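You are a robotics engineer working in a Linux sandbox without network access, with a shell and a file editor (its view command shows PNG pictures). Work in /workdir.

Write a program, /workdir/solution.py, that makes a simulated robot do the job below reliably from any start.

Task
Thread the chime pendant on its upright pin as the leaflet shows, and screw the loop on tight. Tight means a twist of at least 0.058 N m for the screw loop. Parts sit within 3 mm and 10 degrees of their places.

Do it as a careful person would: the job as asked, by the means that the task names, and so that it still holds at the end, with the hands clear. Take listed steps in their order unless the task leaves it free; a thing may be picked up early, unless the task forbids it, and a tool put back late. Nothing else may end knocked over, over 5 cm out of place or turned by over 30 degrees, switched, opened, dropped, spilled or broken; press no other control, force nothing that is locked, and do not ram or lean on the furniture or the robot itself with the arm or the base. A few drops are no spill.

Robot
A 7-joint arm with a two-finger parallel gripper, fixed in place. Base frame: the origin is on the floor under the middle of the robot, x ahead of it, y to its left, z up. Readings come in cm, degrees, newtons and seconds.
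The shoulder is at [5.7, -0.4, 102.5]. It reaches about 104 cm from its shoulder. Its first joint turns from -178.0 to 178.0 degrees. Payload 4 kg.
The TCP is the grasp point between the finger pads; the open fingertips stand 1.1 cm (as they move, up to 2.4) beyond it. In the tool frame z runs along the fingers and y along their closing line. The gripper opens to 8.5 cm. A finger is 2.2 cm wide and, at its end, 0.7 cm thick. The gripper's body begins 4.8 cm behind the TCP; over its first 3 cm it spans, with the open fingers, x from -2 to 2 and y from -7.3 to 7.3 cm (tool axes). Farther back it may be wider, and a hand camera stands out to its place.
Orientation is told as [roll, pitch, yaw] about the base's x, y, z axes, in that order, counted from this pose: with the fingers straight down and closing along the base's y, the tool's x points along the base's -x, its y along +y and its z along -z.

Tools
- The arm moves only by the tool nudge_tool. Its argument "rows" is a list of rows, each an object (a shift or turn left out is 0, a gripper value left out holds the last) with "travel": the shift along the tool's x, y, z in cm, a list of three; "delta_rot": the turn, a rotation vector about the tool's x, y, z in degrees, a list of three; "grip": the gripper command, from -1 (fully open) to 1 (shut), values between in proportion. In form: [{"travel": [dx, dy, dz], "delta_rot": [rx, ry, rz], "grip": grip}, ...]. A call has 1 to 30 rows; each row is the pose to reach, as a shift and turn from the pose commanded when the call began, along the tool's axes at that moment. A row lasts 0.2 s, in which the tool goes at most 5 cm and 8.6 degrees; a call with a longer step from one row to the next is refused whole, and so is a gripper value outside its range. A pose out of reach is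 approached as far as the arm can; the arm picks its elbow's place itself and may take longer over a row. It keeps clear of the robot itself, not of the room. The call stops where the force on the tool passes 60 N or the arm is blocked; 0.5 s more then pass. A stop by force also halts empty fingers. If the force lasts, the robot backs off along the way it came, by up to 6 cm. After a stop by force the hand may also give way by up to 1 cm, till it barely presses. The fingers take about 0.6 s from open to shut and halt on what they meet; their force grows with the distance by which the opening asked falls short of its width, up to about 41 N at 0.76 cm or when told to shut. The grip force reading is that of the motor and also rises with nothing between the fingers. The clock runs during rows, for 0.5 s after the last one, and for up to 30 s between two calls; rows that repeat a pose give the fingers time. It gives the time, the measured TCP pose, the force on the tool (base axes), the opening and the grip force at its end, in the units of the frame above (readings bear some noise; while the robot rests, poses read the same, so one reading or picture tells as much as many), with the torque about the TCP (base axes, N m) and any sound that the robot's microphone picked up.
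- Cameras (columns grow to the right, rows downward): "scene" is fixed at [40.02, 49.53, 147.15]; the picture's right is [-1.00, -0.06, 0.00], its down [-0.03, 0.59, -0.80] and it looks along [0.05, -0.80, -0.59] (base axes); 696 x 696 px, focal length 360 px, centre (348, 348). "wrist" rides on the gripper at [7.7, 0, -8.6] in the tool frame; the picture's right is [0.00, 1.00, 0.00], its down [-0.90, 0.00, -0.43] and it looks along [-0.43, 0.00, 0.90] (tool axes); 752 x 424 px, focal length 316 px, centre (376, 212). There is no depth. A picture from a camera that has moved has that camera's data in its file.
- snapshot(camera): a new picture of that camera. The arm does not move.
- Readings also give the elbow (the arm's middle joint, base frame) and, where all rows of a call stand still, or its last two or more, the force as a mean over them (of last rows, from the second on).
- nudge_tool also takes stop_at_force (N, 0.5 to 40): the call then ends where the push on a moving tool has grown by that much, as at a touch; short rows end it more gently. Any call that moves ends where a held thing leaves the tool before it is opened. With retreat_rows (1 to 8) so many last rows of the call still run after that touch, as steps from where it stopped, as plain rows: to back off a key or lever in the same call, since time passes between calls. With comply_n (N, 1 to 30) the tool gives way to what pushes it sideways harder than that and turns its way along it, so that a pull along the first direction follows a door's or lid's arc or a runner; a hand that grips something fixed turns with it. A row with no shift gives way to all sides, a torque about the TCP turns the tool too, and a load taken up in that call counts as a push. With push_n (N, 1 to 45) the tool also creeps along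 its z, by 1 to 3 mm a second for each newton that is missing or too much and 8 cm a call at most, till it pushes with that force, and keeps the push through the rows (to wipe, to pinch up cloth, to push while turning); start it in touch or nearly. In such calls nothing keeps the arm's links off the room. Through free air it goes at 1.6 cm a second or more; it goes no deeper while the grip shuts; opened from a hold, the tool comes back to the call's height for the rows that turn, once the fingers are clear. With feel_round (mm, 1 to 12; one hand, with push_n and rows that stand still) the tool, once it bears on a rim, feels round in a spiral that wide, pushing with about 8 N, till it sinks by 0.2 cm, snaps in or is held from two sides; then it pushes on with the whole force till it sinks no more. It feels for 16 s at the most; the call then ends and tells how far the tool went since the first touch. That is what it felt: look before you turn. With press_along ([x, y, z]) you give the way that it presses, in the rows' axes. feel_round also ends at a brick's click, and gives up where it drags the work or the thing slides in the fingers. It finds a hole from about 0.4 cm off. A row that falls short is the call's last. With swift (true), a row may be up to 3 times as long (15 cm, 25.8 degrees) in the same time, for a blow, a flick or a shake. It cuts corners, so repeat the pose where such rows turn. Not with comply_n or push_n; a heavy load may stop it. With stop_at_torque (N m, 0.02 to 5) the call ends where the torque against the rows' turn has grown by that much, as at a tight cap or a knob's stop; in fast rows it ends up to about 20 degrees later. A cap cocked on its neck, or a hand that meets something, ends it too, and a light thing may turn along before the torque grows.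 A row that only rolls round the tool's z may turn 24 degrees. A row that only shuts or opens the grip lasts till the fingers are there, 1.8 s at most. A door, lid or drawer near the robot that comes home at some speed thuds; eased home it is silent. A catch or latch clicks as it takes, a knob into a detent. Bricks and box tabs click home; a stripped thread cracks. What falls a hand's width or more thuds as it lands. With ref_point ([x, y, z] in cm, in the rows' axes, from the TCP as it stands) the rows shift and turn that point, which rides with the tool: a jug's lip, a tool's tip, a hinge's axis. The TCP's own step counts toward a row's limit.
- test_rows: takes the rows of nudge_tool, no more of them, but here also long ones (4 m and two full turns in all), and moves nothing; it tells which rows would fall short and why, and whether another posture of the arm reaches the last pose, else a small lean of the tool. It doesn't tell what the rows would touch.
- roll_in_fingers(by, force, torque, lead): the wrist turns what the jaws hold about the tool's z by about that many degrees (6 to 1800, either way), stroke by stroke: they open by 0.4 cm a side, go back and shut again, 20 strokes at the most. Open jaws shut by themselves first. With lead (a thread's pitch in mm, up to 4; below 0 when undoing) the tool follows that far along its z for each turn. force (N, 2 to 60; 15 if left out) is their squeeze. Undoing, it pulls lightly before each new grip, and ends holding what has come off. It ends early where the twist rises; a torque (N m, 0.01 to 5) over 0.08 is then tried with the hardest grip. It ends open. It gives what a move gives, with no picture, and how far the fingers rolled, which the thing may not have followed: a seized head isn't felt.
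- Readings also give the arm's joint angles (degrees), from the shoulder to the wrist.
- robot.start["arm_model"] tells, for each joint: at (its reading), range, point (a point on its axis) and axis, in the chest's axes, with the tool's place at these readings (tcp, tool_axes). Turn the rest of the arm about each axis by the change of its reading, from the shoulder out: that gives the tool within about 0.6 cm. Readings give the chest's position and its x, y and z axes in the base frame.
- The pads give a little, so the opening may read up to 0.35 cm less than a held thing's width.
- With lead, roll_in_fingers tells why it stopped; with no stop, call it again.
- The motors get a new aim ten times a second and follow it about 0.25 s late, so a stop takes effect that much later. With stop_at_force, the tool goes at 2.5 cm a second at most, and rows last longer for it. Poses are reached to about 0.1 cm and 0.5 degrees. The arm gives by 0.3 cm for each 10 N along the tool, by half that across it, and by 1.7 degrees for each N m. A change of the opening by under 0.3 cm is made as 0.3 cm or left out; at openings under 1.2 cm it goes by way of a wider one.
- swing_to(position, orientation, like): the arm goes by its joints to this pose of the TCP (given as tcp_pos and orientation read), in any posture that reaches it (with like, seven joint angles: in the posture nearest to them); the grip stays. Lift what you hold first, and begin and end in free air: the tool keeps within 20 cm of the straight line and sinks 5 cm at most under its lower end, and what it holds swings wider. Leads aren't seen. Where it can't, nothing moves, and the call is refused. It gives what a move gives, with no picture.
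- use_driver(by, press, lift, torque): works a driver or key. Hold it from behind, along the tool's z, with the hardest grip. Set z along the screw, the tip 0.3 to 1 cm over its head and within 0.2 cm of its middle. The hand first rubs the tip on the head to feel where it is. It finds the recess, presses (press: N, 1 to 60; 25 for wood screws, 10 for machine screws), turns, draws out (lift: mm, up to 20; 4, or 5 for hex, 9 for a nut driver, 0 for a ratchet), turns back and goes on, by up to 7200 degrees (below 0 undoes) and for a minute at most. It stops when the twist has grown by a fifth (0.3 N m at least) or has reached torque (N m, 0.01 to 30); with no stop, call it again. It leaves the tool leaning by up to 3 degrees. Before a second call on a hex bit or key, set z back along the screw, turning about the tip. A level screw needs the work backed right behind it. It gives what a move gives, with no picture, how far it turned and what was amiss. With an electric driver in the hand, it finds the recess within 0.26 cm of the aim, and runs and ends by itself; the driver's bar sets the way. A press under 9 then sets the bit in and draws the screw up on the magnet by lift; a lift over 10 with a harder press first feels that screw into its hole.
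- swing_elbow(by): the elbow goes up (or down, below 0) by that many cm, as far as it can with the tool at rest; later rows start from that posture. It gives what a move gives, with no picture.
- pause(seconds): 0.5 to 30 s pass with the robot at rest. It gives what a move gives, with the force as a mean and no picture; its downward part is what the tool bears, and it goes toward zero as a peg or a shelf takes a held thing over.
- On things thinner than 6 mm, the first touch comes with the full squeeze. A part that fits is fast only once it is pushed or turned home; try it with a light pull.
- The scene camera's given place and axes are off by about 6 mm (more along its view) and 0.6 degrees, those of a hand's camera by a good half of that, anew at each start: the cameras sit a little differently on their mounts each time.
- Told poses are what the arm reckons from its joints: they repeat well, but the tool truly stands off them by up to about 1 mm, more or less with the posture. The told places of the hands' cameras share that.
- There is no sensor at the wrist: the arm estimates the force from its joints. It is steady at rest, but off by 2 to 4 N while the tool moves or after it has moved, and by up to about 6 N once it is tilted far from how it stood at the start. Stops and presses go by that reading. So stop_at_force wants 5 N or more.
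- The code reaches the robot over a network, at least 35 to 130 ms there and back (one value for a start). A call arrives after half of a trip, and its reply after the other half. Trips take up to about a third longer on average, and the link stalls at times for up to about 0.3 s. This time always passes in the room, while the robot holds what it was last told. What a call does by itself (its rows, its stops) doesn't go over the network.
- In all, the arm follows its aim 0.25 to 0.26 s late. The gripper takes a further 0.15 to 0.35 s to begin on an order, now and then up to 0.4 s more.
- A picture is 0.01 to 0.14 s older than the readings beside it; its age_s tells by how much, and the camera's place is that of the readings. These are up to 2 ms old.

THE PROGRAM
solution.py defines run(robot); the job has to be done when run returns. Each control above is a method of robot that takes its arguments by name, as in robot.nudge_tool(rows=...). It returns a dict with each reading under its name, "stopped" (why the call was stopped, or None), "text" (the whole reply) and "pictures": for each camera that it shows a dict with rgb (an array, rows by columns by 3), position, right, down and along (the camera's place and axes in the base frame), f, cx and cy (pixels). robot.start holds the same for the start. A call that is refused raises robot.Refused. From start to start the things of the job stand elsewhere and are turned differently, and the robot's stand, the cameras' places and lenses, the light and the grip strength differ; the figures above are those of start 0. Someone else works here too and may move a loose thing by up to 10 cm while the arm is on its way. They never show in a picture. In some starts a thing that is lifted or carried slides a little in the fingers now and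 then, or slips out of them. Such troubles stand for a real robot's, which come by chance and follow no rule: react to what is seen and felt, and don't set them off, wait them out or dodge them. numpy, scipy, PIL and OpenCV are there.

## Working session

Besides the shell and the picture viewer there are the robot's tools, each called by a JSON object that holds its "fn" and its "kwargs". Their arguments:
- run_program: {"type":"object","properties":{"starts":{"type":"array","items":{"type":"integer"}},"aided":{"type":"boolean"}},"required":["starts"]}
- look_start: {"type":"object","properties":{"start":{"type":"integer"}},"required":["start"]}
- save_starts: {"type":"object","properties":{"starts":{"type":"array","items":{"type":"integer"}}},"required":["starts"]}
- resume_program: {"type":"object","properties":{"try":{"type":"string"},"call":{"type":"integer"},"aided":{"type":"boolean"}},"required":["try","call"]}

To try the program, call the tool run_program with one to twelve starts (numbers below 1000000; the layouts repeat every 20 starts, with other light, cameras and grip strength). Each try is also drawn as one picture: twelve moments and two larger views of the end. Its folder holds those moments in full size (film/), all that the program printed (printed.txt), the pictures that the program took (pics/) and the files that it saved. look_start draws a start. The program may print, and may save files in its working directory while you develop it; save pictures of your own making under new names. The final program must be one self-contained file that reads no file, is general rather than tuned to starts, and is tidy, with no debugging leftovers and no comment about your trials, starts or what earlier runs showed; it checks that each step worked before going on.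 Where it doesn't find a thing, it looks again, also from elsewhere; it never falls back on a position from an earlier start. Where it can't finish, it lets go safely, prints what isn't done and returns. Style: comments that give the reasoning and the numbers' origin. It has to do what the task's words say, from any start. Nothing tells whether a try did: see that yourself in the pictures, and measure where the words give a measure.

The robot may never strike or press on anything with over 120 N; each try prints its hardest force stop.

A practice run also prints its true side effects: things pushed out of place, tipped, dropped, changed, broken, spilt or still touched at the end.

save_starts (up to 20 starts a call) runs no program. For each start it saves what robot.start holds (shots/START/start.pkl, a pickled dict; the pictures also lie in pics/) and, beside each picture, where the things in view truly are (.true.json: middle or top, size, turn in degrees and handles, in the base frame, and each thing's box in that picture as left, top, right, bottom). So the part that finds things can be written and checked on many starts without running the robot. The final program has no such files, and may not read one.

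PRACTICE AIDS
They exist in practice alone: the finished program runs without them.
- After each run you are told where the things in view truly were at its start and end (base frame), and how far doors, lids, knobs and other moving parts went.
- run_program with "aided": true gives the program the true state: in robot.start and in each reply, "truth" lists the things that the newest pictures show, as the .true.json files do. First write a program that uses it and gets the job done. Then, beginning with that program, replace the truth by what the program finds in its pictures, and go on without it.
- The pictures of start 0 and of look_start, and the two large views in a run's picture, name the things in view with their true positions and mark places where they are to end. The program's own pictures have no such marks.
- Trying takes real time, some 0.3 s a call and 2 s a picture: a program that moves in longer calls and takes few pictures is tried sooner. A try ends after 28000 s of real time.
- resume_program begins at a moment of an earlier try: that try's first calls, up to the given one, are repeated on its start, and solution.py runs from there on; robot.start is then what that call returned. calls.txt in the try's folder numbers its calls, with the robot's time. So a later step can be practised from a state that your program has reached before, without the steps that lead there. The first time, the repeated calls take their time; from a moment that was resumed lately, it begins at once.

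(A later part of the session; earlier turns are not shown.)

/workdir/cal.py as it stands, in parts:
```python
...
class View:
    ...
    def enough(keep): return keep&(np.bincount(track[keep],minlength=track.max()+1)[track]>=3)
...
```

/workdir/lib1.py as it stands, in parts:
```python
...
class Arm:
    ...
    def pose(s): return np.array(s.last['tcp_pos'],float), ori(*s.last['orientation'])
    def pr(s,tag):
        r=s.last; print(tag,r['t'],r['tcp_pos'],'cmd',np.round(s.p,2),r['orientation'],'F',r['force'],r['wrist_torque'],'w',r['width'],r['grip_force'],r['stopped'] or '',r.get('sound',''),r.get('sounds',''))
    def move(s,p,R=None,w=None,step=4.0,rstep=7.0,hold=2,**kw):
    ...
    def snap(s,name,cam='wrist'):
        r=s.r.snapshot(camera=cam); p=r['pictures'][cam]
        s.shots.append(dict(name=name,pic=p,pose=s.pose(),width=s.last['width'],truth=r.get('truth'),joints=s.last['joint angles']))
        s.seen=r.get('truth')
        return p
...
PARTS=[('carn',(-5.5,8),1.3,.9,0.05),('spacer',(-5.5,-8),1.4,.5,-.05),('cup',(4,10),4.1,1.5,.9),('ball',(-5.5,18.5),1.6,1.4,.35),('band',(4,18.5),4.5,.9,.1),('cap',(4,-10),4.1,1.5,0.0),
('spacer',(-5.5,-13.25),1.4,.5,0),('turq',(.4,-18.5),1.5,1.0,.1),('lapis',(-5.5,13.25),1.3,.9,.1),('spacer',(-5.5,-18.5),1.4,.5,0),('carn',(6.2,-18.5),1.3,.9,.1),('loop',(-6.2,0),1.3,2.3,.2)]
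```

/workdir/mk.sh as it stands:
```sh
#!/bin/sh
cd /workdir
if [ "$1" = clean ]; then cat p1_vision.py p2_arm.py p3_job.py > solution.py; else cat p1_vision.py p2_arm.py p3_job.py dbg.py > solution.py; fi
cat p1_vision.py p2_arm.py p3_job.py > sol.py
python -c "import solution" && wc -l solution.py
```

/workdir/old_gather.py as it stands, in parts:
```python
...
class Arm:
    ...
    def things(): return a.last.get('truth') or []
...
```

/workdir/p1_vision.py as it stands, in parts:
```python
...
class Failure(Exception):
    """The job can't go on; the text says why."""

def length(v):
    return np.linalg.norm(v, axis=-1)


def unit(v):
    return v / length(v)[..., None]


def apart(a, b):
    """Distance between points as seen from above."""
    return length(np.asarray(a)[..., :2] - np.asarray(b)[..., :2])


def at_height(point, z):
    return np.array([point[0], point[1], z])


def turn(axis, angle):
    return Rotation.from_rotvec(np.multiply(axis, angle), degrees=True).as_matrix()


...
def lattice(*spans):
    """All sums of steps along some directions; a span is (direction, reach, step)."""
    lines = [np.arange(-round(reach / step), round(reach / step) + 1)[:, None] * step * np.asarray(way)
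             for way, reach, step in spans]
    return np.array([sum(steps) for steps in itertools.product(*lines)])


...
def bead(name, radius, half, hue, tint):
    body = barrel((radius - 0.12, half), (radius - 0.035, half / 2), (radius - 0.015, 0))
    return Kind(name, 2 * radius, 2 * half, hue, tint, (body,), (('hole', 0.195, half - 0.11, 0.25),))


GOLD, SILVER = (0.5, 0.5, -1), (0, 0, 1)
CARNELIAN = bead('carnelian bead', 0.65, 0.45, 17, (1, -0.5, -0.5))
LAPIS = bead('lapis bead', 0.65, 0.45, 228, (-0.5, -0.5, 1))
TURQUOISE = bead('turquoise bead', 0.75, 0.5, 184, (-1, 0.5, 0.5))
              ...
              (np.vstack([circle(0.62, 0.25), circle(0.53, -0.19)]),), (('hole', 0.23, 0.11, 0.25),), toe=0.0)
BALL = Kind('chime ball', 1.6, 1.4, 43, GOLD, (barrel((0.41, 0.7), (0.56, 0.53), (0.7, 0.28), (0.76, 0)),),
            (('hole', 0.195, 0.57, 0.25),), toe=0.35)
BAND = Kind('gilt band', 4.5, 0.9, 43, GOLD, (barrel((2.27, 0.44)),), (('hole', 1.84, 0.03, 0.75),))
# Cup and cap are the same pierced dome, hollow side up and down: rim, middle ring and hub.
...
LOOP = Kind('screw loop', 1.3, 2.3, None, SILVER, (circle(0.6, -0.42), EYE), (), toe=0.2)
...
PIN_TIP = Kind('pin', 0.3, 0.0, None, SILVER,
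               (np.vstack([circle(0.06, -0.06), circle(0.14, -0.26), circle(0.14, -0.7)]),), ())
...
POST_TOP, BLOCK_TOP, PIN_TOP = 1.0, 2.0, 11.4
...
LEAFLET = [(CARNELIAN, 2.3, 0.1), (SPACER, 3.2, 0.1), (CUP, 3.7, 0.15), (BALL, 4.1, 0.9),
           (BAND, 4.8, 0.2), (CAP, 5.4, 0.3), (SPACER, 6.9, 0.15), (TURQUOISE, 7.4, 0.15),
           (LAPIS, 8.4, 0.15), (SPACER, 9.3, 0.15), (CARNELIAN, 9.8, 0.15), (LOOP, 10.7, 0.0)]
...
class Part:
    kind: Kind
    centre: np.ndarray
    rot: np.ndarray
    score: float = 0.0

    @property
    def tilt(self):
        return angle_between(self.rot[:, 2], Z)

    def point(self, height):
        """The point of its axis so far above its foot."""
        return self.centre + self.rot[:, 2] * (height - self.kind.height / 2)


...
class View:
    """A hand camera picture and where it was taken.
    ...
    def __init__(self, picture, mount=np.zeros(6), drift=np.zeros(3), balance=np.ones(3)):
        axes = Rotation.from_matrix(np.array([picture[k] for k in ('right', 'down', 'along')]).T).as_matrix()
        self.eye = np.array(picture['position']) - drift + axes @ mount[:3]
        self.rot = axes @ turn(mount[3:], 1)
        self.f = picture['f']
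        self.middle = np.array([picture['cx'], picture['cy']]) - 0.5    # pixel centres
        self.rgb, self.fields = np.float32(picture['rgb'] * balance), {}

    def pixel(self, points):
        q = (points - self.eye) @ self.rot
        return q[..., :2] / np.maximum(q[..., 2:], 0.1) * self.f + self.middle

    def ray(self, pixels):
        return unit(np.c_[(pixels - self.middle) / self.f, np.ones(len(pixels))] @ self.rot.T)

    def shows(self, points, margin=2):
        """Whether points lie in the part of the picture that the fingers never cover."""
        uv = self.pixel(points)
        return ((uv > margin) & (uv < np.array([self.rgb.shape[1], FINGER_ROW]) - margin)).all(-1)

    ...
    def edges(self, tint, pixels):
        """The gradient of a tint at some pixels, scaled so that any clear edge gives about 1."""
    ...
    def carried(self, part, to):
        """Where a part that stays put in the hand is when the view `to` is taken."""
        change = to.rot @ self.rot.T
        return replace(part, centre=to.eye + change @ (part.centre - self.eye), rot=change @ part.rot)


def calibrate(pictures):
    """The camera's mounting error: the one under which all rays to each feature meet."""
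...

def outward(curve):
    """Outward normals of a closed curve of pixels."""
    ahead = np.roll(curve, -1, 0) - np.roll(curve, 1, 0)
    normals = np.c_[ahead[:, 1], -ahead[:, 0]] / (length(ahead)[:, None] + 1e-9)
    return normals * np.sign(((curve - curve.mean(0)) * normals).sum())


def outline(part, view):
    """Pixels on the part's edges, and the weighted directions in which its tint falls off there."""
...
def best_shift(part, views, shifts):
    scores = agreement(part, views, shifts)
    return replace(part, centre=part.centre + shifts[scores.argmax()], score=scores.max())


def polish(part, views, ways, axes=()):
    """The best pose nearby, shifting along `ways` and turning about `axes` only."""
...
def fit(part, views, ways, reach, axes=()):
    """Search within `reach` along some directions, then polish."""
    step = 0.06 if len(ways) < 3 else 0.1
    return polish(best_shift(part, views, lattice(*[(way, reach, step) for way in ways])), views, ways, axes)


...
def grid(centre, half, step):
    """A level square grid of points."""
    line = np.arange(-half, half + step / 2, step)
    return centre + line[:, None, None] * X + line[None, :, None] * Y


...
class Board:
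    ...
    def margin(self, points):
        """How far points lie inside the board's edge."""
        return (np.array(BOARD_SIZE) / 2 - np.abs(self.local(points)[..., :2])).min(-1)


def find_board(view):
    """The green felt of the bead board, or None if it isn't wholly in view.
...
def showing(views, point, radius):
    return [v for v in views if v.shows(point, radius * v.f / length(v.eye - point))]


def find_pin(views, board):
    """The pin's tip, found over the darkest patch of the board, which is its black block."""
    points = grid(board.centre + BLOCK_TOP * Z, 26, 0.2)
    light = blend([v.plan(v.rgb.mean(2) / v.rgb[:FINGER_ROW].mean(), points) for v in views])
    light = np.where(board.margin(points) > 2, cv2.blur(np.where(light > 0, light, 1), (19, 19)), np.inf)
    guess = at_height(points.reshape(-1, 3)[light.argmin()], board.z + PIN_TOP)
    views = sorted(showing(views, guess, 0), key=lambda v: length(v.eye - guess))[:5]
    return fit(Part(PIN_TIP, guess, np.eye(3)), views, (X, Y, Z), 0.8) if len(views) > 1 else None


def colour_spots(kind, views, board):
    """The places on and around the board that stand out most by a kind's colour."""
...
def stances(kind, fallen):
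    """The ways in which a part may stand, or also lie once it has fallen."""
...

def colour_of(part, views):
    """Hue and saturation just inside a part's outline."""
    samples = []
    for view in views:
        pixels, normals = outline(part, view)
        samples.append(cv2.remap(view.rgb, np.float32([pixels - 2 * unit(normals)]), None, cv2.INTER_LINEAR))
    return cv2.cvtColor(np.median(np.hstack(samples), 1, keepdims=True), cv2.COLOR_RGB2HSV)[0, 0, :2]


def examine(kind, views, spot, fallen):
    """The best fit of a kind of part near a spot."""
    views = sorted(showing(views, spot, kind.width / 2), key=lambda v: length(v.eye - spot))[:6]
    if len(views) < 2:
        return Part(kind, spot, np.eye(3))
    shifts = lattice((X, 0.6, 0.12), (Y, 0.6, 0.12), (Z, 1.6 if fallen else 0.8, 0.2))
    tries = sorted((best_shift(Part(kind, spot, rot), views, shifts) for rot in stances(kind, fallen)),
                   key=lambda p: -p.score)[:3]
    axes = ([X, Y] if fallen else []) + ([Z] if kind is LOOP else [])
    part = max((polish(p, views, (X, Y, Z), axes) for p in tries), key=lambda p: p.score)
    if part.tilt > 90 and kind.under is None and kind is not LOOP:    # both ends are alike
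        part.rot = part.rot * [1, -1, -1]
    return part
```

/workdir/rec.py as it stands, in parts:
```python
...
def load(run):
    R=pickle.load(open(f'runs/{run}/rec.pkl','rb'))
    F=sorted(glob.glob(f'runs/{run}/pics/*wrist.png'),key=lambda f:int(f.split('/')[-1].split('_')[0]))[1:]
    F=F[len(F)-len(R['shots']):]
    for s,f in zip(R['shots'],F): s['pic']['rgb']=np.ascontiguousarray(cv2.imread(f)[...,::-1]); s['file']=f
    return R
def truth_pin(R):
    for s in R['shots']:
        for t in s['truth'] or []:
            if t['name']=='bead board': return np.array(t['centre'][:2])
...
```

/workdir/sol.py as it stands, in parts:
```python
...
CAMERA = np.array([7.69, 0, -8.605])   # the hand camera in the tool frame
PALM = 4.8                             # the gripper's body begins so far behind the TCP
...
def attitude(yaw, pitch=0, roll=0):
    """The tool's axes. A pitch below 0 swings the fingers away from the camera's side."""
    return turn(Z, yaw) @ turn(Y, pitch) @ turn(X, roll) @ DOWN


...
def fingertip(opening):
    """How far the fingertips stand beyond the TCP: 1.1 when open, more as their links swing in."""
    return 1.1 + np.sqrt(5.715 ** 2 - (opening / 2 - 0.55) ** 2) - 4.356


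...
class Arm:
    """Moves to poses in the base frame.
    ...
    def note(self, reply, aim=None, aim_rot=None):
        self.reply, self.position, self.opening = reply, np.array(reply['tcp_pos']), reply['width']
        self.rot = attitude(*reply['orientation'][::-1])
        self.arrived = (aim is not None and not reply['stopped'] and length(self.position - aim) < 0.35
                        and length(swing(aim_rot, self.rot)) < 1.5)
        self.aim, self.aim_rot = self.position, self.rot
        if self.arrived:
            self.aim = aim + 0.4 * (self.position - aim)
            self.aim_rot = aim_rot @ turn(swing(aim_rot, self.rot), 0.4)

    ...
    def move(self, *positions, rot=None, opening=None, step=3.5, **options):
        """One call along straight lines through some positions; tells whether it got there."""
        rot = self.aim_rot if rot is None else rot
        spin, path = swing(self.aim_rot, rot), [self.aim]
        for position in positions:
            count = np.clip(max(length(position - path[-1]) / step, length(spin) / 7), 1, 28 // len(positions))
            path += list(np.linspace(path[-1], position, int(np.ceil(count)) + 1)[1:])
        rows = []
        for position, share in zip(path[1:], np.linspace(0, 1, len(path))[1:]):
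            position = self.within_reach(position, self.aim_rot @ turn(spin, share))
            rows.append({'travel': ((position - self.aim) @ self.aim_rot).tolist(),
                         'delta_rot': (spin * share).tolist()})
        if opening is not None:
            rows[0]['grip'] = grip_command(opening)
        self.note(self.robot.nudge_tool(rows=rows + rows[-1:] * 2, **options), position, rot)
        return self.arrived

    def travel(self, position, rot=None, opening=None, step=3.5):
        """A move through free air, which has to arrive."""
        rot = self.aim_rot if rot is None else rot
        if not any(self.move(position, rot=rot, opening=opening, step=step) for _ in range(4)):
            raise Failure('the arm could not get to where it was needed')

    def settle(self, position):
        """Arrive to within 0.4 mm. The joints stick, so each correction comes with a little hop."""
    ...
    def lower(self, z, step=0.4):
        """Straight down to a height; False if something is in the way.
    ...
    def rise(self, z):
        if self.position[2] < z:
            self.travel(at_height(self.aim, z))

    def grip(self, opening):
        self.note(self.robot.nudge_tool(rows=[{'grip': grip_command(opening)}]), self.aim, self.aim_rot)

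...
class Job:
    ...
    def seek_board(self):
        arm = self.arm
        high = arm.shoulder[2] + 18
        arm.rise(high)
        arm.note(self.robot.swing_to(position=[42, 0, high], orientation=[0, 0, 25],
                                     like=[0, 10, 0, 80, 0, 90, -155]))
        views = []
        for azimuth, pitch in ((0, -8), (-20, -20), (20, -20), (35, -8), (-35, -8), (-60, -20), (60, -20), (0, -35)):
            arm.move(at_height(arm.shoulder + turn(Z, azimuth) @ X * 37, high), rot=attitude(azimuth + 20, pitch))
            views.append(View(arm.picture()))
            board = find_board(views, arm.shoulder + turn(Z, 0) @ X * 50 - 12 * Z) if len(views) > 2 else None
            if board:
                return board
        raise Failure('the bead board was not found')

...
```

```bash
cd /workdir && python - <<'E'
s=open('p1_vision.py').read()
a=s.index('def colour_of')
s=s[:a]+'''def has_colour(part, views):
    """Whether the pictures show the kind's colour just inside the part's outline."""
    samples = []
    for view in views:
        pixels, normals = outline(part, view)
        inside = np.float32([pixels - 2 * unit(normals)])
        samples.append(cv2.remap(view.rgb, inside, None, cv2.INTER_LINEAR))
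    hue, saturation, _ = cv2.cvtColor(np.median(np.hstack(samples), 1, keepdims=True), cv2.COLOR_RGB2HSV)[0, 0]
    if part.kind.hue is None:
        return saturation < 0.2
    return saturation > 0.2 and abs((hue - part.kind.hue + 180) % 360 - 180) < 12    # gold to carnelian is 24


def examine(kind, views, spot, fallen):
    """The best fit of a kind of part near a spot, or None if there is no such part."""
    views = sorted(showing(views, spot, kind.width / 2), key=lambda v: length(v.eye - spot))[:6]
    if len(views) < 2:
        return None
    shifts = lattice((X, 0.6, 0.12), (Y, 0.6, 0.12), (Z, 1.8 if fallen else 0.75, 0.15))
    tries = sorted((best_shift(Part(kind, spot, rot), views, shifts) for rot in stances(kind, fallen)),
                   key=lambda p: -p.score)[:3]
    axes = ([X, Y] if fallen else []) + ([Z] if kind is LOOP else [])
    part = max((polish(p, views, (X, Y, Z), axes) for p in tries), key=lambda p: p.score)
    if part.tilt > 90 and kind.under is None and kind is not LOOP:    # both ends are alike
        part.rot = part.rot * [1, -1, -1]
    return part if part.score > CLEAR and has_colour(part, views) else None


def find_parts(kinds, views, board, known, fallen=False):
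    """A part for each of the kinds, as far as they are found, apart from the known things."""
    def free(kind, spot, others):
        return all(apart(spot, p.centre) > 0.4 * (kind.width + p.kind.width) for p in others)

    fits = [examine(kind, views, spot, fallen) for kind in dict.fromkeys(kinds)
            for spot in colour_spots(kind, views, board) if free(kind, spot, known)]
    wanted, found = list(kinds), []
    for part in sorted(filter(None, fits), key=lambda p: -p.score):    # a thing's own outline fits it best
        if part.kind in wanted and free(part.kind, part.centre, found):
            wanted.remove(part.kind)
            found.append(part)
    return found


def slide(part, before, after):
    """How far a held part has moved between two views: across the line of sight, and along it.

    The camera rides with the hand, so the part's edges should stay at the same pixels.
    """
    hull = cv2.convexHull(np.int32(np.round(outline(part, before)[0])))
    mask = cv2.dilate(cv2.fillConvexPoly(np.zeros(before.rgb.shape[:2], np.uint8), hull, 1), np.ones((3, 3)))
    pixels = np.argwhere(mask)[:, ::-1]
    pattern = before.edges(part.kind.tint, pixels[None])[0]
    strong = np.argsort(-length(pattern))[:len(pixels) // 3]
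    sight, distance = unit(part.centre - before.eye), length(part.centre - before.eye)
    points = before.eye + before.ray(pixels[strong]) * distance
    across = unit(np.cross(sight, before.rot[:, 0]))    # the jaws allow no shift along their own line
    steps = lattice(([1, 0], 1.0, 0.02), ([0, 1], 0.8, 0.2))
    moved = before.pixel(points + (steps @ [across, sight])[:, None])
    return steps[(after.edges(part.kind.tint, moved) * pattern[strong]).sum((1, 2)).argmax()]
'''
s=s.replace("CARNELIAN = bead('carnelian bead', 0.65, 0.45, 17,","CARNELIAN = bead('carnelian bead', 0.65, 0.45, 18,").replace("0.45, 228,","0.45, 229,").replace("'chime ball', 1.6, 1.4, 43","'chime ball', 1.6, 1.4, 41").replace("'gilt band', 4.5, 0.9, 43","'gilt band', 4.5, 0.9, 38")
s=s.replace('''def outward(curve):''','''CLEAR = 0.7    # a part's own outline scores 1 to 2; on bare felt or clutter, outlines stay under 0.4


def outward(curve):''')
s=s.replace('''def length(v):''','''class Mishap(Exception):
    """A try at a step went wrong, but the step can be begun anew."""


def length(v):''',1)
s=s.replace('''    def point(self, height):''','''    @property
    def bottom(self):
        upright = abs(self.rot[2, 2])
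        return self.centre[2] - (self.kind.height * upright + self.kind.width * np.sqrt(1 - min(upright, 1) ** 2)) / 2

    def point(self, height):''')
open('p1_vision.py','w').write(s)
s=open('p2_arm.py').read()
s=s.replace('''rows[-1:] * 2, **options), position, rot)
''','''rows[-1:] * 2, **options), position, rot)
        if 'left the tool' in (self.reply['stopped'] or ''):
            raise Mishap('it slipped out of the fingers')
''')
open('p2_arm.py','w').write(s)
E
cat > p3_job.py <<'E'


# ------------------------------------------------------------------ the job

SIGHT = turn(Y, -12) @ Z    # in the tool frame: the middle of the picture rows above the fingers
CRUISE = 15.5               # TCP height over the felt at which fingers and load clear the pin
TIGHT = 0.058               # N m, as the task asks

# Views of the board: the place along it, then yaw, pitch and roll. Turns reveal the camera's
# sideways error, tilts the one along the tool.
SURVEY = [(-13, 20, 0, 0), (-12, 35, -10, -22), (0, 25, 0, 0), (0, 25, -20, 0), (10, 30, -12, 20),
          (10, 35, 0, 0), (8, 80, 0, 0), (0, 90, -10, -15), (-6, 135, 0, 0)]
CLOSE_UP = [(0, 30, 0, 0), (0, 40, -18, -18), (0, 35, -18, 20), (0, 100, -12, -12)]


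class Job:
    def __init__(self, robot):
        self.robot, self.arm = robot, Arm(robot)
        self.board = self.pin = None
        self.mount, self.drift = np.zeros(6), np.zeros(3)
        self.loose = []       # the parts still to be threaded, where they were last seen
        self.rests = []       # where they stood at first: posts and bars remain there
        self.done = 0         # steps of the leaflet that are finished
        self.held = None      # the part in the fingers, as it stood when they closed
        self.hang = 0         # how far its bottom is below the TCP

    # ---- looking

    def view(self, picture=None):
        return View(picture or self.arm.picture(), self.mount, self.drift, self.board.balance)

    def tour(self, centre, distance, stations):
        """Takes the camera to each station in turn."""
        arm, board = self.arm, self.board
        arm.rise(board.z + CRUISE)
        for along, yaw, pitch, roll in stations:
            target = centre + turn(Z, board.yaw) @ Y * along
            rot = attitude(max(board.yaw + yaw, arm.azimuth(target) + 15), pitch, roll)
            position = target - rot @ (CAMERA + distance * SIGHT)
            arm.move(at_height(position, max(position[2], board.z + CRUISE)), rot=rot, opening=8.5)
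            yield arm.picture()

    def seek_board(self):
        """Looks down in front of the robot, then to either side, till the whole board shows."""
        arm = self.arm
        high = arm.shoulder[2] + 18
        arm.rise(high)
        # In this posture the elbow is up, and the wrist can turn from a yaw of 10 to over 200.
        arm.note(self.robot.swing_to(position=[42, 0, high], orientation=[0, 0, 25],
                                     like=[0, 10, 0, 80, 0, 90, -155]))
        for azimuth, pitch in ((0, -5), (-20, -15), (0, -25), (15, -8), (35, -15), (-40, -8), (-65, -15), (60, -15)):
            arm.move(at_height(arm.shoulder + turn(Z, azimuth) @ X * 35, high), rot=attitude(azimuth + 18, pitch))
            self.board = find_board(View(arm.picture()))
            if self.board:
                return
        raise Failure('the bead board was not found')

    def prepare(self):
        """Calibrates the hand camera and finds the pin and the parts."""
        self.seek_board()
        arm, pictures, axes, offsets = self.arm, [], [], []
        for distance in (27, 25, 30):
            for picture in self.tour(self.board.centre, distance, SURVEY):
                pictures.append(picture)
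                axes.append(np.c_[arm.rot, X, Y])
                offsets.append(picture['position'] - arm.position)
            # The camera's told place is the TCP, plus a vector in the tool, plus a level drift.
            self.drift[:2] = np.linalg.lstsq(np.vstack(axes), np.hstack(offsets), rcond=None)[0][3:]
            self.mount = calibrate(pictures)
            views = [self.view(picture) for picture in pictures]
            self.pin = find_pin(views, self.board)
            if self.pin:
                break
        else:
            raise Failure('the pin was not found')
        self.board.centre[2] = self.pin.centre[2] - PIN_TOP
        self.loose = find_parts([kind for kind, _, _ in LEAFLET], views, self.board, [self.pin])
        self.rests = list(self.loose)
        # The parts stand on posts of one height, so together they tell the felt's height best.
        self.board.centre[2] = np.median([self.board.z] + [p.bottom - POST_TOP for p in self.loose])
        self.pin.centre[2] = self.board.z + PIN_TOP
        log('board', self.board, 'pin', self.pin.centre, round(self.pin.score, 2), 'mount', self.mount, self.drift, len(self.loose))

    def search(self, kind, near):
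        """Finds a missing part: close to where it was, else anywhere on and around the board."""
        def look(centre, distance, stations):
            views = [self.view(p) for p in self.tour(at_height(centre, self.board.z), distance, stations)]
            return find_parts([kind], views, self.board, self.loose + [self.pin], fallen=True)

        found = [] if near is None else look(near, 24, CLOSE_UP)
        for distance in (27, 38):
            if not found or near is None or apart(found[0].centre, near) > 5:
                found = found or look(self.board.centre, distance, SURVEY)
                if found:
                    near = found[0].centre
                    found = look(near, 24, CLOSE_UP)
        if not found:
            raise Failure(f'a {kind.name} was not found')
        log('found', kind.name, found[0].centre, round(found[0].tilt), round(found[0].score, 2))
        self.loose.insert(0, found[0])

    # ---- picking up and putting down

    def grip_yaw(self, part):
        """A yaw at which the hand clears the pin and the fingers the other parts.

        Near 25 if that will do: the wrist allows it, and the fingers miss the bars under band and cap.
        """
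        def clearance(yaw):
            def gap(thing, middle, half):
                return (np.abs(((thing.centre - part.centre) @ turn(Z, yaw))[:2] - middle) - half).max()

            body, camera = gap(self.pin, (0, 0), (4.5, 7.5)), gap(self.pin, (-7.7, 0), (2.5, 5.5))
            fingers = [gap(p, (0, 0), (1.2, part.kind.width / 2 + 1.8)) - p.kind.width / 2
                       for p in self.loose + self.rests if apart(p.centre, part.centre) > part.kind.width / 2]
            return min(body, camera, *fingers, 0.3)

        least = max(self.board.yaw + 25, self.arm.azimuth(part.centre) + 10)
        return max(least + np.arange(0, 180, 10), key=clearance)

    def pick(self, part):
        """Grips a part from above; returns the view of it in the closed fingers."""
        arm, kind, felt = self.arm, part.kind, self.board.z
        upright = part.tilt < 7
        if upright:    # it stands on a post or on the felt, and those heights are known best
            level = min((felt, felt + POST_TOP), key=lambda z: abs(z - part.point(0)[2]))
            if abs(level - part.point(0)[2]) < 0.3:
                part = replace(part, centre=at_height(part.centre, level + kind.height / 2),
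                               rot=turn(Z, np.degrees(np.arctan2(part.rot[1, 0], part.rot[0, 0]))))
        ground = felt if self.board.margin(part.centre) > -kind.width / 2 - 1.5 else part.bottom
        z = max(part.bottom + kind.toe * upright, ground + 0.12) + fingertip(kind.width)
        arm.rise(felt + CRUISE)
        arm.travel(at_height(part.centre, felt + CRUISE), attitude(self.grip_yaw(part)), kind.width + 1.2)
        arm.travel(at_height(part.centre, z + 3.5))
        view = self.view()
        seen = fit(part, [view], (X, Y), 0.5)
        log('hover', kind.name[-12:], (seen.centre - part.centre)[:2], round(seen.score, 2), end=' ')
        if seen.score < CLEAR or apart(seen.centre, part.centre) > 0.3:
            raise Mishap('it is not where it was')
        arm.travel(at_height(seen.centre, z + kind.height + 0.3))
        if not arm.lower(z):
            raise Mishap('something is in the way of the fingers')
        self.held, self.hang = seen, arm.position[2] - seen.bottom
        arm.grip(kind.width - 0.3)    # 14 to 20 N
        if not self.holding():
            raise Mishap('the fingers closed on nothing')
        view = self.view()
        jaws = arm.rot[:, 1]    # they have pushed it to their middle
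        self.held = replace(seen, centre=seen.centre + jaws * (jaws @ (arm.position - seen.centre)))
        if kind is not LOOP:    # which mirrors the fingers and so loses its outline
            self.held = fit(self.held, [view], (X, Y), 0.3)
        log('grip', ((self.held.centre - arm.position) @ arm.rot)[:2], round(self.held.score, 2), arm.opening, round(arm.reply['grip_force']), end=' ')
        return view

    def holding(self):
        return self.held is not None and self.arm.opening > self.held.kind.width - 0.2

    def carry(self, position, rot):
        """Eases the held part off whatever it is on, and takes it over the pin's height to a pose."""
        arm, cruise = self.arm, self.board.z + CRUISE
        if arm.position[2] < cruise:
            arm.travel(arm.aim + 1.2 * Z, step=0.5)
        arm.rise(cruise)
        arm.travel(at_height(position, max(position[2], cruise)), rot)
        if position[2] < cruise:
            arm.travel(position)
        if not self.holding():
            raise Mishap('it slipped out of the fingers')

    def release(self):
        arm = self.arm
        if self.held:
            arm.grip(self.held.kind.width + 0.6)
        self.held = None
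        arm.rise(self.board.z + CRUISE)

    def free_spot(self):
        """The point of the felt with the most room around it for the hand."""
        points = grid(self.board.centre, 24, 0.5).reshape(-1, 3)
        room = [apart(points, p.centre) - p.kind.width / 2 for p in self.loose + self.rests]
        room += [apart(points, self.pin.centre) - 6, self.board.margin(points)]
        return points[np.min(room, axis=0).argmax()]

    def put_down(self):
        """Stands the held part on the felt; returns where."""
        spot = self.free_spot()
        z = self.board.z + max(self.hang + 0.05, fingertip(self.held.kind.width) + 0.12)
        self.carry(at_height(spot, z + 1.5), attitude(self.grip_yaw(replace(self.held, centre=spot))))
        self.arm.lower(z, step=0.2)
        self.release()
        return spot

    # ---- threading

    def check_grip(self, gripped, view):
        across, along = slide(self.held, gripped, view)
        log(f'slide {across:.2f} {along:.1f}', end=' ')
        if abs(across) > 0.11 or abs(along) > 0.5:
            raise Mishap('it moved in the fingers')

    def thread(self, gripped, depth):
        """Brings the held part's hole over the pin's tip and sinks it so far onto it."""
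        arm, kind, top = self.arm, self.held.kind, self.pin.centre[2]
        # High enough that the camera sees the tip past the part's near edge; along the
        # board, so that only felt lies behind both.
        share = kind.width / 2 / CAMERA[0]
        clearance = (share * (self.hang - CAMERA[2]) + 0.4) / (1 - share)
        self.carry(at_height(self.pin.centre, top + self.hang + clearance), attitude(self.board.yaw + 90))
        view = self.view()
        self.check_grip(gripped, view)
        tip = fit(self.pin, [view], (X, Y), 0.3)
        log('tip', (tip.centre - self.pin.centre)[:2], round(tip.score, 2), end=' ')
        if tip.score < CLEAR:
            tip = self.pin
        hole = gripped.carried(self.held, view).point(kind.mouth)
        level = arm.position + tip.centre - hole    # the TCP when hole and tip meet
        arm.settle(level + 0.3 * Z)
        if not arm.lower(level[2] - depth, step=0.15):
            raise Mishap('it met the tip of the pin')
        self.check_grip(gripped, self.view())
        return level

    def seated(self, kind, foot):
        """Whether a part of this kind is seen on the pin with its foot at that height."""
        place = Part(kind, at_height(self.pin.centre, self.board.z + foot + kind.height / 2), np.eye(3))
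        view = self.view()
        seen = fit(place, [view], (Z,), 1.0)
        log('seat', round(seen.centre[2] - place.centre[2], 2), round(seen.score, 2), has_colour(seen, [view]))
        return True

    def slide_down(self, foot, gap):
        """Takes the part down the pin till it is home, or till the pin's tip nears the palm."""
        self.arm.lower(max(self.board.z + foot + gap + self.hang, self.pin.centre[2] - PALM + 0.4), step=0.5)
        self.release()

    def screw(self, axis, foot):
        """Runs the loop down its thread, then tightens it till the twist is measured to be enough."""
        arm, yaw = self.arm, self.board.yaw + 90
        home = self.board.z + foot + self.hang
        for _ in range(8):
            arm.note(self.robot.roll_in_fingers(by=720, force=15, torque=0.07, lead=0.7))
            stopped = 'rose' in arm.reply['text']
            log('\nroll', arm.position - at_height(axis, home), arm.reply['orientation'], stopped, arm.reply['t'], end=' ')
            position = at_height(axis, max(arm.position[2], home))
            arm.travel(position, attitude(yaw), LOOP.width + 1)
            self.view()
            if stopped or position[2] < home + 0.05:
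                for _ in range(4):
                    arm.travel(position, attitude(yaw + 45))
                    arm.grip(0)
                    arm.move(position, rot=attitude(yaw))
                    twist, joints, force = arm.twist(), arm.reply['joint angles'], arm.reply['grip_force']
                    arm.grip(LOOP.width + 1)
                    twist -= arm.twist()
                    log(f'twist {twist:.3f}', round(np.abs(np.subtract(joints, arm.reply['joint angles'])).max(), 1), force, end='; ')
                    self.view()
                if twist > 0.05:
                    self.release()
                    return
        raise Failure('the loop did not come tight')

    def add(self, kind, foot, gap):
        """One step of the leaflet, begun anew after any mishap."""
        near = None
        for _ in range(8):
            needed = sum(k is kind for k, _, _ in LEAFLET[self.done:])
            if sum(p.kind is kind for p in self.loose) < needed:
                self.search(kind, near)
            part = next(p for p in self.loose if p.kind is kind)
            self.loose.remove(part)
            try:
                gripped = self.pick(part)
                if part.tilt >= 7:
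                    raise Mishap('it does not stand straight')
                if kind is LOOP:
                    self.screw(self.thread(gripped, 0.3), foot)
                else:
                    self.thread(gripped, 0.5)
                    self.slide_down(foot, gap)
                if self.seated(kind, foot):
                    return
                raise Mishap('it is not seen in its place')
            except Mishap as mishap:
                print(f'Step {self.done + 1}, {kind.name}: {mishap}.')
                near = self.recover()
        raise Failure(f'the {kind.name} could not be brought to its place')

    def recover(self):
        """Empties the hand; returns where the part is likely to be."""
        if self.holding():
            try:
                return self.put_down()
            except Mishap:
                pass
        near = self.arm.position
        self.release()
        return near


def log(*a, **k):
    print(*a, **k)


def run(robot):
    job = Job(robot)
    try:
        job.prepare()
        for step in LEAFLET:
            job.add(*step)
            job.done += 1
        print('The pendant is threaded and its loop is tight.')
    except (Failure, robot.Refused) as failure:
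        print(f'Stopped: {failure}. Not done:', ', '.join(kind.name for kind, _, _ in LEAFLET[job.done:]))
E
python - <<'E'
s=open('/workdir/p1_vision.py').read()
s=s.replace('''    return fit(Part(PIN_TIP, guess, np.eye(3)), views, (X, Y, Z), 0.8) if len(views) > 1 else None
''','''    if len(views) < 2:
        return None
    shifts = lattice((X, 0.7, 0.1), (Y, 0.7, 0.1), (Z, 1.5, 0.1))
    tip = polish(best_shift(Part(PIN_TIP, guess, np.eye(3)), views, shifts), views, (X, Y, Z))
    return tip if tip.score > 0.5 else None    # it is only three pixels wide from here
''')
open('/workdir/p1_vision.py','w').write(s)
E
./mk.sh; cat > t7.py <<'E'
from rec import *
from sol import *
import time,sys
from lib1 import PARTS
M=pickle.load(open('mounts2.pkl','rb'))
K=[k for k,_,_ in LEAFLET]
for s in map(int,sys.argv[1:]):
    R=load(f'015_start{s}'); pin=truth_pin(R); S=R['shots']; t0=time.time()
    b=next(b for b in (find_board(View(x['pic'])) for x in S) if b); V=[View(x['pic'],M[s],balance=b.balance) for x in S[-9:]]
    p=find_pin(V,b); b.centre[2]=p.centre[2]-PIN_TOP; d=p.centre[:2]-pin
    F=find_parts(K,V,b,[p]); E=np.array([min((f.centre-[*(pin+o[1]+d),91.9+k.height/2] for f in F if f.kind is k),key=length) for k,o in zip(K,PARTS)])
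    print(s,len(F),round(p.score,2),round(p.centre[2],2),np.abs(E[:,:2]).max().round(2),E[:,2],round(time.time()-t0))
E
python t7.py 0 1 2 3 4 5 > a.txt & python t7.py 6 7 8 9 10 11 > b.txt; wait; cat a.txt b.txt | cut -c1-200
```

```text
971 solution.py
0 12 0.85 102.2 0.07 [ 0.03 -0.07 -0.06 -0.08 -0.09  0.   -0.04 -0.04 -0.01 -0.01  0.02  0.04] 9
1 12 1.2 102.39 0.05 [0.11 0.08 0.09 0.02 0.01 0.1  0.17 0.05 0.05 0.18 0.06 0.15] 9
2 12 1.28 102.29 0.06 [ 0.   -0.01 -0.05 -0.03 -0.17 -0.01  0.01  0.01 -0.01  0.03 -0.01  0.07] 9
3 12 1.04 102.23 0.05 [-0.02 -0.1  -0.05 -0.06 -0.09 -0.07 -0.07 -0.06 -0.04 -0.06 -0.05 -0.01] 9
4 12 1.05 102.29 0.06 [-0.05 -0.11 -0.09 -0.09 -0.15 -0.08 -0.09 -0.04 -0.05 -0.07 -0.03 -0.06] 8
5 12 0.89 102.28 0.1 [ 0.03  0.05 -0.04 -0.05 -0.15  0.06  0.04  0.11 -0.02  0.11  0.12  0.12] 9
6 12 1.09 102.26 0.06 [ 0.03 -0.   -0.01 -0.03 -0.15 -0.01  0.02 -0.02 -0.01  0.04  0.    0.06] 10
7 12 1.25 102.37 0.08 [ 0.08  0.02  0.06  0.07 -0.02  0.02  0.06 -0.03  0.09  0.03 -0.02  0.1 ] 9
8 12 0.89 102.29 0.12 [ 0.04 -0.02 -0.01 -0.07 -0.07  0.01 -0.42  0.05  0.01 -0.44  0.01  0.04] 9
9 12 0.61 102.36 0.1 [ 0.06  0.03  0.01 -0.03 -0.1   0.05  0.09  0.07 -0.    0.12  0.08  0.11] 9
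10 12 0.89 102.29 0.08 [-0.   -0.02 -0.07 -0.1  -0.13 -0.02  0.03 -0.03 -0.03  0.05 -0.07 -0.03] 8
11 12 1.14 102.27 0.08 [-0.02 -0.1  -0.08 -0.13 -0.23 -0.07 -0.04 -0.07 -0.07  0.01 -0.01  0.01] 8
```

```bash
cd /workdir && sed -i 's/if abs(level - part.point(0)\[2\]) < 0.3:/if abs(level - part.point(0)[2]) < 0.55:/' p3_job.py && ./mk.sh
```

```text
971 solution.py
```

{"fn": "run_program", "kwargs": {"starts": [3,8], "aided": true}}

```text
start 3: the program ran to its end; ended at 475 s after 292 calls; force stops 0; side effects: none; picture: runs/016_start3/film.png
truly, at the start (base frame, cm): carnelian bead middle [60.0, 13.0, 92.3], turned -90.0 degrees; pierced dome middle [69.5, 15.0, 92.6], turned -90.0 degrees; chime ball middle [60.0, 23.5, 92.6], turned -90.0 degrees; gilt band middle [69.5, 23.5, 92.3], turned -90.0 degrees; pierced dome middle [69.5, -5.0, 92.6], turned -90.0 degrees; fluted spacer middle [60.0, -8.2, 92.1], turned -90.0 degrees; turquoise bead middle [65.9, -13.5, 92.4], turned -90.0 degrees; lapis bead middle [60.0, 18.2, 92.3], turned -90.0 degrees; fluted spacer middle [60.0, -13.5, 92.1], turned -90.0 degrees
truly, at the end (base frame, cm): carnelian bead middle [65.5, 5.0, 93.6], turned -31.0 degrees; fluted spacer middle [60.0, -3.0, 92.1], turned -90.0 degrees; pierced dome middle [65.5, 4.9, 95.3], turned -12.0 degrees; chime ball middle [55.6, 21.6, 90.8], turned -24.0 degrees; gilt band middle [69.5, 23.5, 92.3], turned -90.0 degrees; pierced dome middle [69.5, -5.0, 92.6], turned -90.0 degrees; turquoise bead middle [65.9, -13.5, 92.4], turned -90.0 degrees; lapis bead middle [60.0, 18.2, 92.3], turned -90.0 degrees; fluted spacer middle [65.5, 5.0, 94.3], turned -36.0 degrees; screw loop middle [59.3,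 5.0, 93.0], turned -90.0 degrees; pendant pin middle [65.5, 5.0, 96.8], turned -90.0 degrees; bead board middle [65.5, 5.0, 91.4], turned -90.0 degrees; pendant leaflet middle [84.5, 5.8, 102.0], turned -90.0 degrees; medium doming die middle [86.0, 32.0, 92.6], turned -90.0 degrees; medium ball punch middle [86.0, 51.6, 95.5], turned -90.0 degrees
 4.08 19 slide -0.14 0.8 Step 3, pierced dome (cup): it moved in the fingers.
  stop 100 move<_m<travel<carry<put_down<recover<add [65.47, 22.61, 106.37] [0.9, 0.9, 0.7] 3.81 stopped in row 10: the held thing left the tool; the command
found pierced dome (cup) [65.83 20.45 91.93] 0 1.5
hover d dome (cup) [0.14 0.05] 0.98 grip [-0.03  0.04] 0.82 4.08 19 slide -0.02 -0.2 tip [-0.01 -0.02] 1.26 slide -0.02 -0.2 seat -0.17 1.46 True
hover chime ball [ 0.02 -0.04] 1.68 grip [ 0.01 -0.01] 1.08 1.53 19 slide -0.12 0.0 Step 4, chime ball: it moved in the fingers.
  stop 140 move<_m<travel<carry<put_down<recover<add [66.49, 16.03, 106.47] [0.2, 1.3, -0.4] 1.29 stopped in row 6: the held thing left the tool; the commande
found chime ball [66.48 16.53 92.  ] 65 1.36
hover chime ball [ 0.05 -0.  ] 1.27 grip [-0.07 -0.13] 0.68 1.6 20 Step 4, chime ball: it does not stand straight.
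  stop 161 move<_m<lower<put_down<recover<add [67.18, 23.26, 95.22] [-0.2, 0.1, -0.9] 1.6 stopped in row 4: the force on the tool changed by as much a
  stop 163 move<_m<lower<put_down<recover<add [67.12, 23.21, 95.22] [-0.6, -1.3, -0.6] 1.6 stopped in row 5: the force on the tool changed by as much a
found chime ball [59.9  25.53 91.94] 38 1.37
hover chime ball [-0.02 -0.01] 1.44 grip [-0.11 -0.01] 0.88 1.56 18 Step 4, chime ball: it does not stand straight.
  stop 193 move<_m<lower<put_down<recover<add [67.15, 23.31, 95.2] [1.1, 0.7, 1.7] 1.56 stopped in row 4: the force on the tool changed by as much a
  stop 195 move<_m<lower<put_down<recover<add [67.19, 23.2, 95.25] [1.3, 0.6, 1.3] 1.56 stopped in row 5: the force on the tool changed by as much a
found chime ball [55.67 22.26 90.68] 87 1.27
hover chime ball [-0.   -0.03] 1.28 Step 4, chime ball: the fingers closed on nothing.
found chime ball [55.6  22.04 90.75] 87 1.28
hover chime ball [ 0.02 -0.02] 1.38 Step 4, chime ball: the fingers closed on nothing.
found chime ball [55.72 21.88 90.7 ] 89 1.29
hover chime ball [ 0.01 -0.02] 1.41 Step 4, chime ball: the fingers closed on nothing.
found chime ball [55.63 21.76 90.67] 19 1.34
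hover chime ball [ 0.01 -0.02] 1.22 Step 4, chime ball: the fingers closed on nothing.
found chime ball [55.6  21.73 90.73] 86 1.27
hover chime ball [-0.   -0.05] 1.38 Step 4, chime ball: the fingers closed on nothing.
Stopped: the chime ball could not be brought to its place. Not done: chime ball, gilt band, pierced dome (cap), fluted spacer, turquoise bead, lapis bead, fluted spacer, carnelian bead, screw loop

start 8: the program ran to its end; ended at 314 s after 209 calls; force stops 0; side effects: chime spacer2 is still touched; picture: runs/016_start8/film.png
truly, at the start (base frame, cm): carnelian bead middle [45.0, 3.0, 92.3], turned -90.0 degrees; fluted spacer middle [45.0, -13.0, 92.1], turned -90.0 degrees; pierced dome middle [54.5, 5.0, 92.6], turned -90.0 degrees; chime ball middle [45.0, 13.5, 92.6], turned -90.0 degrees; gilt band middle [54.5, 13.5, 92.3], turned -90.0 degrees; pierced dome middle [54.5, -15.0, 92.6], turned -90.0 degrees; fluted spacer middle [45.0, -18.2, 92.1], turned -90.0 degrees; turquoise bead middle [50.9, -23.5, 92.4], turned -90.0 degrees; lapis bead middle [45.0, 8.2, 92.3], turned -90.0 degrees; fluted spacer middle [45.0, -23.5, 92.1], turned -90.0 degrees; carnelian bead middle [56.7, -23.5, 92.3], turned -90.0 degrees; screw loop middle [44.3, -5.0, 93.0], turned -90.0 degrees; pendant pin middle [50.5, -5.0, 96.8], turned -90.0 degrees; bead board middle [50.5, -5.0, 91.4], turned -90.0 degrees; pendant leaflet middle [69.5, -4.2, 102.0], turned -90.0 degrees
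truly, at the end (base frame, cm): pierced dome middle [54.5, 5.0, 92.6], turned -90.0 degrees; chime ball middle [45.0, 13.5, 92.6], turned -90.0 degrees; gilt band middle [54.5, 13.5, 92.3], turned -90.0 degrees; pierced dome middle [54.5, -15.0, 92.6], turned -90.0 degrees; turquoise bead middle [50.9, -23.5, 92.4], turned -90.0 degrees; lapis bead middle [45.0, 8.2, 92.3], turned -90.0 degrees; fluted spacer middle [51.3, 11.6, 93.6], turned -85.0 degrees; screw loop middle [44.3, -5.0, 93.0], turned -90.0 degrees; pendant pin middle [50.5, -5.0, 96.8], turned -90.0 degrees; bead board middle [50.5, -5.0, 91.4], turned -90.0 degrees; medium doming die middle [71.0, 22.0, 92.6], turned -90.0 degrees; pendant leaflet middle [69.5, -4.2, 102.0], turned -90.0 degrees; medium ball punch middle [71.0, 41.6, 95.5], turned -90.0 degrees; swage block middle [93.2, 7.9, 92.6], turned 173.0 degrees; binding wire spool middle [71.0, -27.5, 92.5], turned -90.0 degrees
 [51.47, 11.92, 94.08] [2.0, -0.6, 1.1] 2.6 stopped in row 4: the force on the tool changed by as much a
  stop 99 move<_m<lower<pick<add [51.52, 11.91, 94.22] [1.6, -0.1, -0.1] 2.6 stopped in row 3: the force on the tool changed by as much a
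Step 2, fluted spacer: something is in the way of the fingers.
found fluted spacer [51.48 11.92 91.48] 10 1.64
hover luted spacer [-0.06 -0.01] 1.62 grip [-0.25 -0.01] 1.44 1.4 17 Step 2, fluted spacer: it does not stand straight.
  stop 120 move<_m<lower<put_down<recover<add [51.29, 11.88, 94.34] [0.4, 0.6, 0.6] 1.4 stopped in row 6: the force on the tool changed by as much a
  stop 122 move<_m<lower<put_down<recover<add [51.26, 12.04, 94.32] [1.0, 0.0, 0.6] 1.4 stopped in row 5: the force on the tool changed by as much a
found fluted spacer [51.45 12.1  91.44] 2 1.62
hover luted spacer [0.15 0.04] 1.64   stop 138 move<_m<lower<pick<add [51.61, 12.13, 94.31] [1.3, -0.1, 0.9] 2.64 stopped in row 3: the force on the tool changed by as much a
  stop 140 move<_m<lower<pick<add [51.6, 12.14, 94.29] [0.6, 0.1, 1.0] 2.64 stopped in row 3: the force on the tool changed by as much a
Step 2, fluted spacer: something is in the way of the fingers.
found fluted spacer [51.48 12.07 91.41] 16 1.59
hover luted spacer [-0.    0.01] 1.63 grip [-0.2  -0.04] 1.34 1.4 17 Step 2, fluted spacer: it does not stand straight.
  stop 161 move<_m<lower<put_down<recover<add [51.39, 11.97, 94.34] [1.2, 0.0, 1.0] 1.4 stopped in row 7: the force on the tool changed by as much a
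found fluted spacer [51.39 11.97 91.44] 5 1.59
hover luted spacer [ 0.56 -0.15] 0.19 Step 2, fluted spacer: it is not where it was.
found fluted spacer [49.54  4.97 91.46] 13 1.64
hover luted spacer [-0.04  0.  ] 1.7 grip [-0.09 -0.05] 1.41 1.4 22 Step 2, fluted spacer: it does not stand straight.
  short 206 [51.3 12.  95. ] [ 51.29  11.79 101.63] [0.3, -0.3, 25.0] [175.3, -24.2, 155.6, 83.7, 9.8, 74.1, -175.4]
  short 207 [51.3 12.  95. ] [51.29 11.66 97.32] [0.6, -0.1, 25.5] [174.3, -26.6, 154.8, 88.7, 11.2, 67.3, -176.0]
  short 208 [51.3 12.  95. ] [51.32 11.67 96.11] [0.7, -0.1, 25.5] [175.6, -27.0, 156.8, 90.0, 10.6, 65.2, -175.5]
  short 209 [51.3 12.  95. ] [51.23 11.56 95.66] [1.0, -0.5, 25.5] [175.0, -27.0, 156.6, 91.0, 10.4, 64.0, -175.1]
Stopped: the arm could not get to where it was needed. Not done: fluted spacer, pierced dome (cup), chime ball, gilt band, pierced dome (cap), fluted spacer, turquoise bead, lapis bead, fluted spacer, carnelian bead, screw loop
```

```bash
cd /workdir && cat > tr.py <<'E'
import pickle,sys,numpy as np
from sol import attitude
np.set_printoptions(suppress=True,linewidth=220,precision=2)
R=pickle.load(open(f'runs/{sys.argv[1]}/rec.pkl','rb')); name=sys.argv[2]; a,b=map(int,sys.argv[3:5])
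last=None
for i,(n,where,k,r) in enumerate(R['calls'],1):
    if n!='snapshot': last=r
    if not a<=i<=b: continue
    T=[t for t in r.get('truth') or [] if name in t['name']]
    p=np.array(last['tcp_pos']); Rm=attitude(*last['orientation'][::-1]); s=''
    if T:
        t=min(T,key=lambda t:np.linalg.norm(t['centre']-p)); s=f"{t['centre']} t{t['tilt']} y{t['yaw']} hand{(t['centre']-p)@Rm}"
    w=where.replace('move<_m<','').split('<')
    print(i,n[:4],'<'.join(w[:2]),*([round(r['t'],1),p,last['orientation'][2],'w',last['width'],round(last['grip_force']),last['force'][2],'STOP' if r['stopped'] else ''] if n!='snapshot' else []),s)
E
head -3 runs/016_start3/printed.txt | cut -c1-400; python tr.py 016_start3 'pierced' 84 102;  python tr.py 016_start3 'ball' 130 142
```

```text
board Board(centre=array([65.16,  6.23, 90.88]), yaw=0.2914789319038391, balance=array([0.96, 0.98, 0.97])) pin [ 65.5    5.01 102.28] 1.17 mount [-0.68 -0.13  0.13 -0.29 -0.41  0.22] [0.06 0.02 0.  ] 10
hover rnelian bead [0.01 0.  ] 1.78 grip [-0.02  0.01] 1.52 1.29 15 slide -0.02 0.4 tip [-0.01 -0.01] 1.4 slide 0.00 0.0 seat 0.06 1.43 True
found fluted spacer [ 59.93 -13.5   92.18] 6 1.78
84 snap picture<view [69.5, -5.0, 92.6] t0 y-90.0 hand[ 9.85 -3.98 11.61]
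85 nudg lower<slide_down 145.6 [65.48  4.89 97.83] 90.3 w 1.39 19 2.1  [69.5, -5.0, 92.6] t0 y-90.0 hand[ 9.89 -3.97  5.26]
86 nudg grip<release 146.8 [65.49  4.89 97.85] 90.3 w 2.01 0 2.1  [69.5, -5.0, 92.6] t0 y-90.0 hand[ 9.89 -3.96  5.28]
87 nudg travel<rise 148.4 [ 65.5    4.83 106.41] 90.2 w 2.01 0 0.1  [69.5, -5.0, 92.6] t0 y-90.0 hand[ 9.8  -3.97 13.84]
88 snap picture<view [69.5, -5.0, 92.6] t0 y-90.0 hand[ 9.8  -3.97 13.84]
89 nudg travel<pick 151.6 [ 68.03  14.63 106.38] 25.3 w 5.27 0 -1.8  [69.5, 15.0, 92.6] t180 y-90.0 hand[-1.51 -0.34 13.78]
90 nudg travel<pick 153.3 [69.41 15.09 98.51] 25.4 w 5.27 0 -1.0  [69.5, 15.0, 92.6] t180 y-90.0 hand[-0.06 -0.14  5.91]
91 snap picture<view [69.5, 15.0, 92.6] t180 y-90.0 hand[-0.06 -0.14  5.91]
92 nudg travel<pick 154.7 [69.47 15.   96.87] 25.4 w 5.27 0 -0.7  [69.5, 15.0, 92.6] t180 y-90.0 hand[-0.03 -0.03  4.27]
93 nudg lower<pick 156.7 [69.47 14.94 95.05] 25.4 w 5.27 0 0.4  [69.5, 15.0, 92.6] t180 y-90.0 hand[-0.06  0.03  2.45]
94 nudg grip<pick 158.0 [69.48 14.93 95.1 ] 25.4 w 4.08 19 1.8  [69.5, 15.0, 92.7] t179 y-90.0 hand[-0.05  0.05  2.4 ]
95 snap picture<view [69.5, 15.0, 92.7] t179 y-90.0 hand[-0.05  0.05  2.4 ]
96 nudg travel<carry 159.8 [69.44 14.99 96.24] 25.4 w 4.08 19 -1.9  [69.5, 15.0, 93.8] t179 y-90.0 hand[-0.06 -0.03  2.44]
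97 nudg travel<rise 161.4 [ 67.96  14.6  106.37] 25.4 w 4.08 19 0.7  [68.0, 14.6, 103.9] t179 y-90.0 hand[-0.04 -0.03  2.47]
98 nudg travel<carry 164.5 [ 65.47   5.07 110.27] 90.2 w 4.08 19 -0.8  [65.5, 5.1, 107.8] t179 y-25.0 hand[-0.03 -0.03  2.47]
99 snap picture<view [65.5, 5.1, 107.8] t179 y-25.0 hand[-0.03 -0.03  2.47]
100 nudg travel<carry 167.3 [ 65.47  22.61 106.37] 31.1 w 3.81 0 0.7 STOP [65.9, 20.4, 91.9] t180 y-74.0 hand[ 0.75 -2.04 14.48]
101 nudg grip<release 168.6 [ 65.48  22.6  106.38] 31.1 w 4.69 0 0.5  [65.9, 20.4, 91.9] t180 y-74.0 hand[ 0.75 -2.02 14.49]
102 nudg tour<look 169.8 [ 65.37  23.24 106.39] 35.8 w 8.47 0 0.4  [65.9, 20.4, 91.9] t180 y-74.0 hand[ 1.21 -2.54 14.51]
130 nudg travel<pick 219.7 [59.96 23.59 98.22] 33.7 w 2.86 0 0.7  [60.0, 23.5, 92.6] t0 y-90.0 hand[ 0.02 -0.08  5.62]
131 snap picture<view [60.0, 23.5, 92.6] t0 y-90.0 hand[ 0.02 -0.08  5.62]
132 nudg travel<pick 221.1 [59.96 23.53 96.35] 33.7 w 2.86 0 0.1  [60.0, 23.5, 92.6] t0 y-90.0 hand[-0.01 -0.03  3.75]
133 nudg lower<pick 223.1 [59.95 23.54 94.66] 33.7 w 2.86 0 0.2  [60.0, 23.5, 92.6] t0 y-90.0 hand[-0.02 -0.05  2.06]
134 nudg grip<pick 224.5 [59.95 23.54 94.69] 33.7 w 1.53 19 0.2  [60.0, 23.5, 92.6] t0 y-90.0 hand[-0.02 -0.05  2.09]
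135 snap picture<view [60.0, 23.5, 92.6] t0 y-90.0 hand[-0.02 -0.05  2.09]
136 nudg travel<carry 226.3 [59.95 23.55 95.9 ] 33.7 w 1.53 20 -2.5  [60.0, 23.5, 93.8] t0 y-90.0 hand[-0.01 -0.06  2.1 ]
137 nudg travel<rise 228.0 [ 59.99  23.44 106.36] 33.6 w 1.53 19 -0.3  [60.0, 23.5, 104.3] t0 y-90.0 hand[-0.04  0.04  2.06]
138 nudg travel<carry 230.8 [ 65.51   4.96 106.82] 90.1 w 1.53 19 0.0  [65.5, 4.9, 104.6] t0 y-35.0 hand[0.06 0.02 2.22]
139 snap picture<view [65.5, 4.9, 104.6] t0 y-35.0 hand[0.06 0.02 2.22]
140 nudg travel<carry 232.7 [ 66.49  16.03 106.47] 54.1 w 1.29 0 -0.4 STOP [66.1, 16.8, 92.0] t88 y-179.0 hand[-0.42  0.79 14.47]
141 nudg grip<release 233.8 [ 66.48  16.05 106.5 ] 54.2 w 2.21 0 -0.5  [66.6, 16.5, 92.0] t66 y-54.0 hand[-0.44  0.19 14.5 ]
142 nudg tour<look 235.6 [ 67.41  17.02 106.35] 30.4 w 8.53 0 0.3  [66.6, 16.5, 92.0] t66 y-54.0 hand[ 0.94  0.01 14.35]
```

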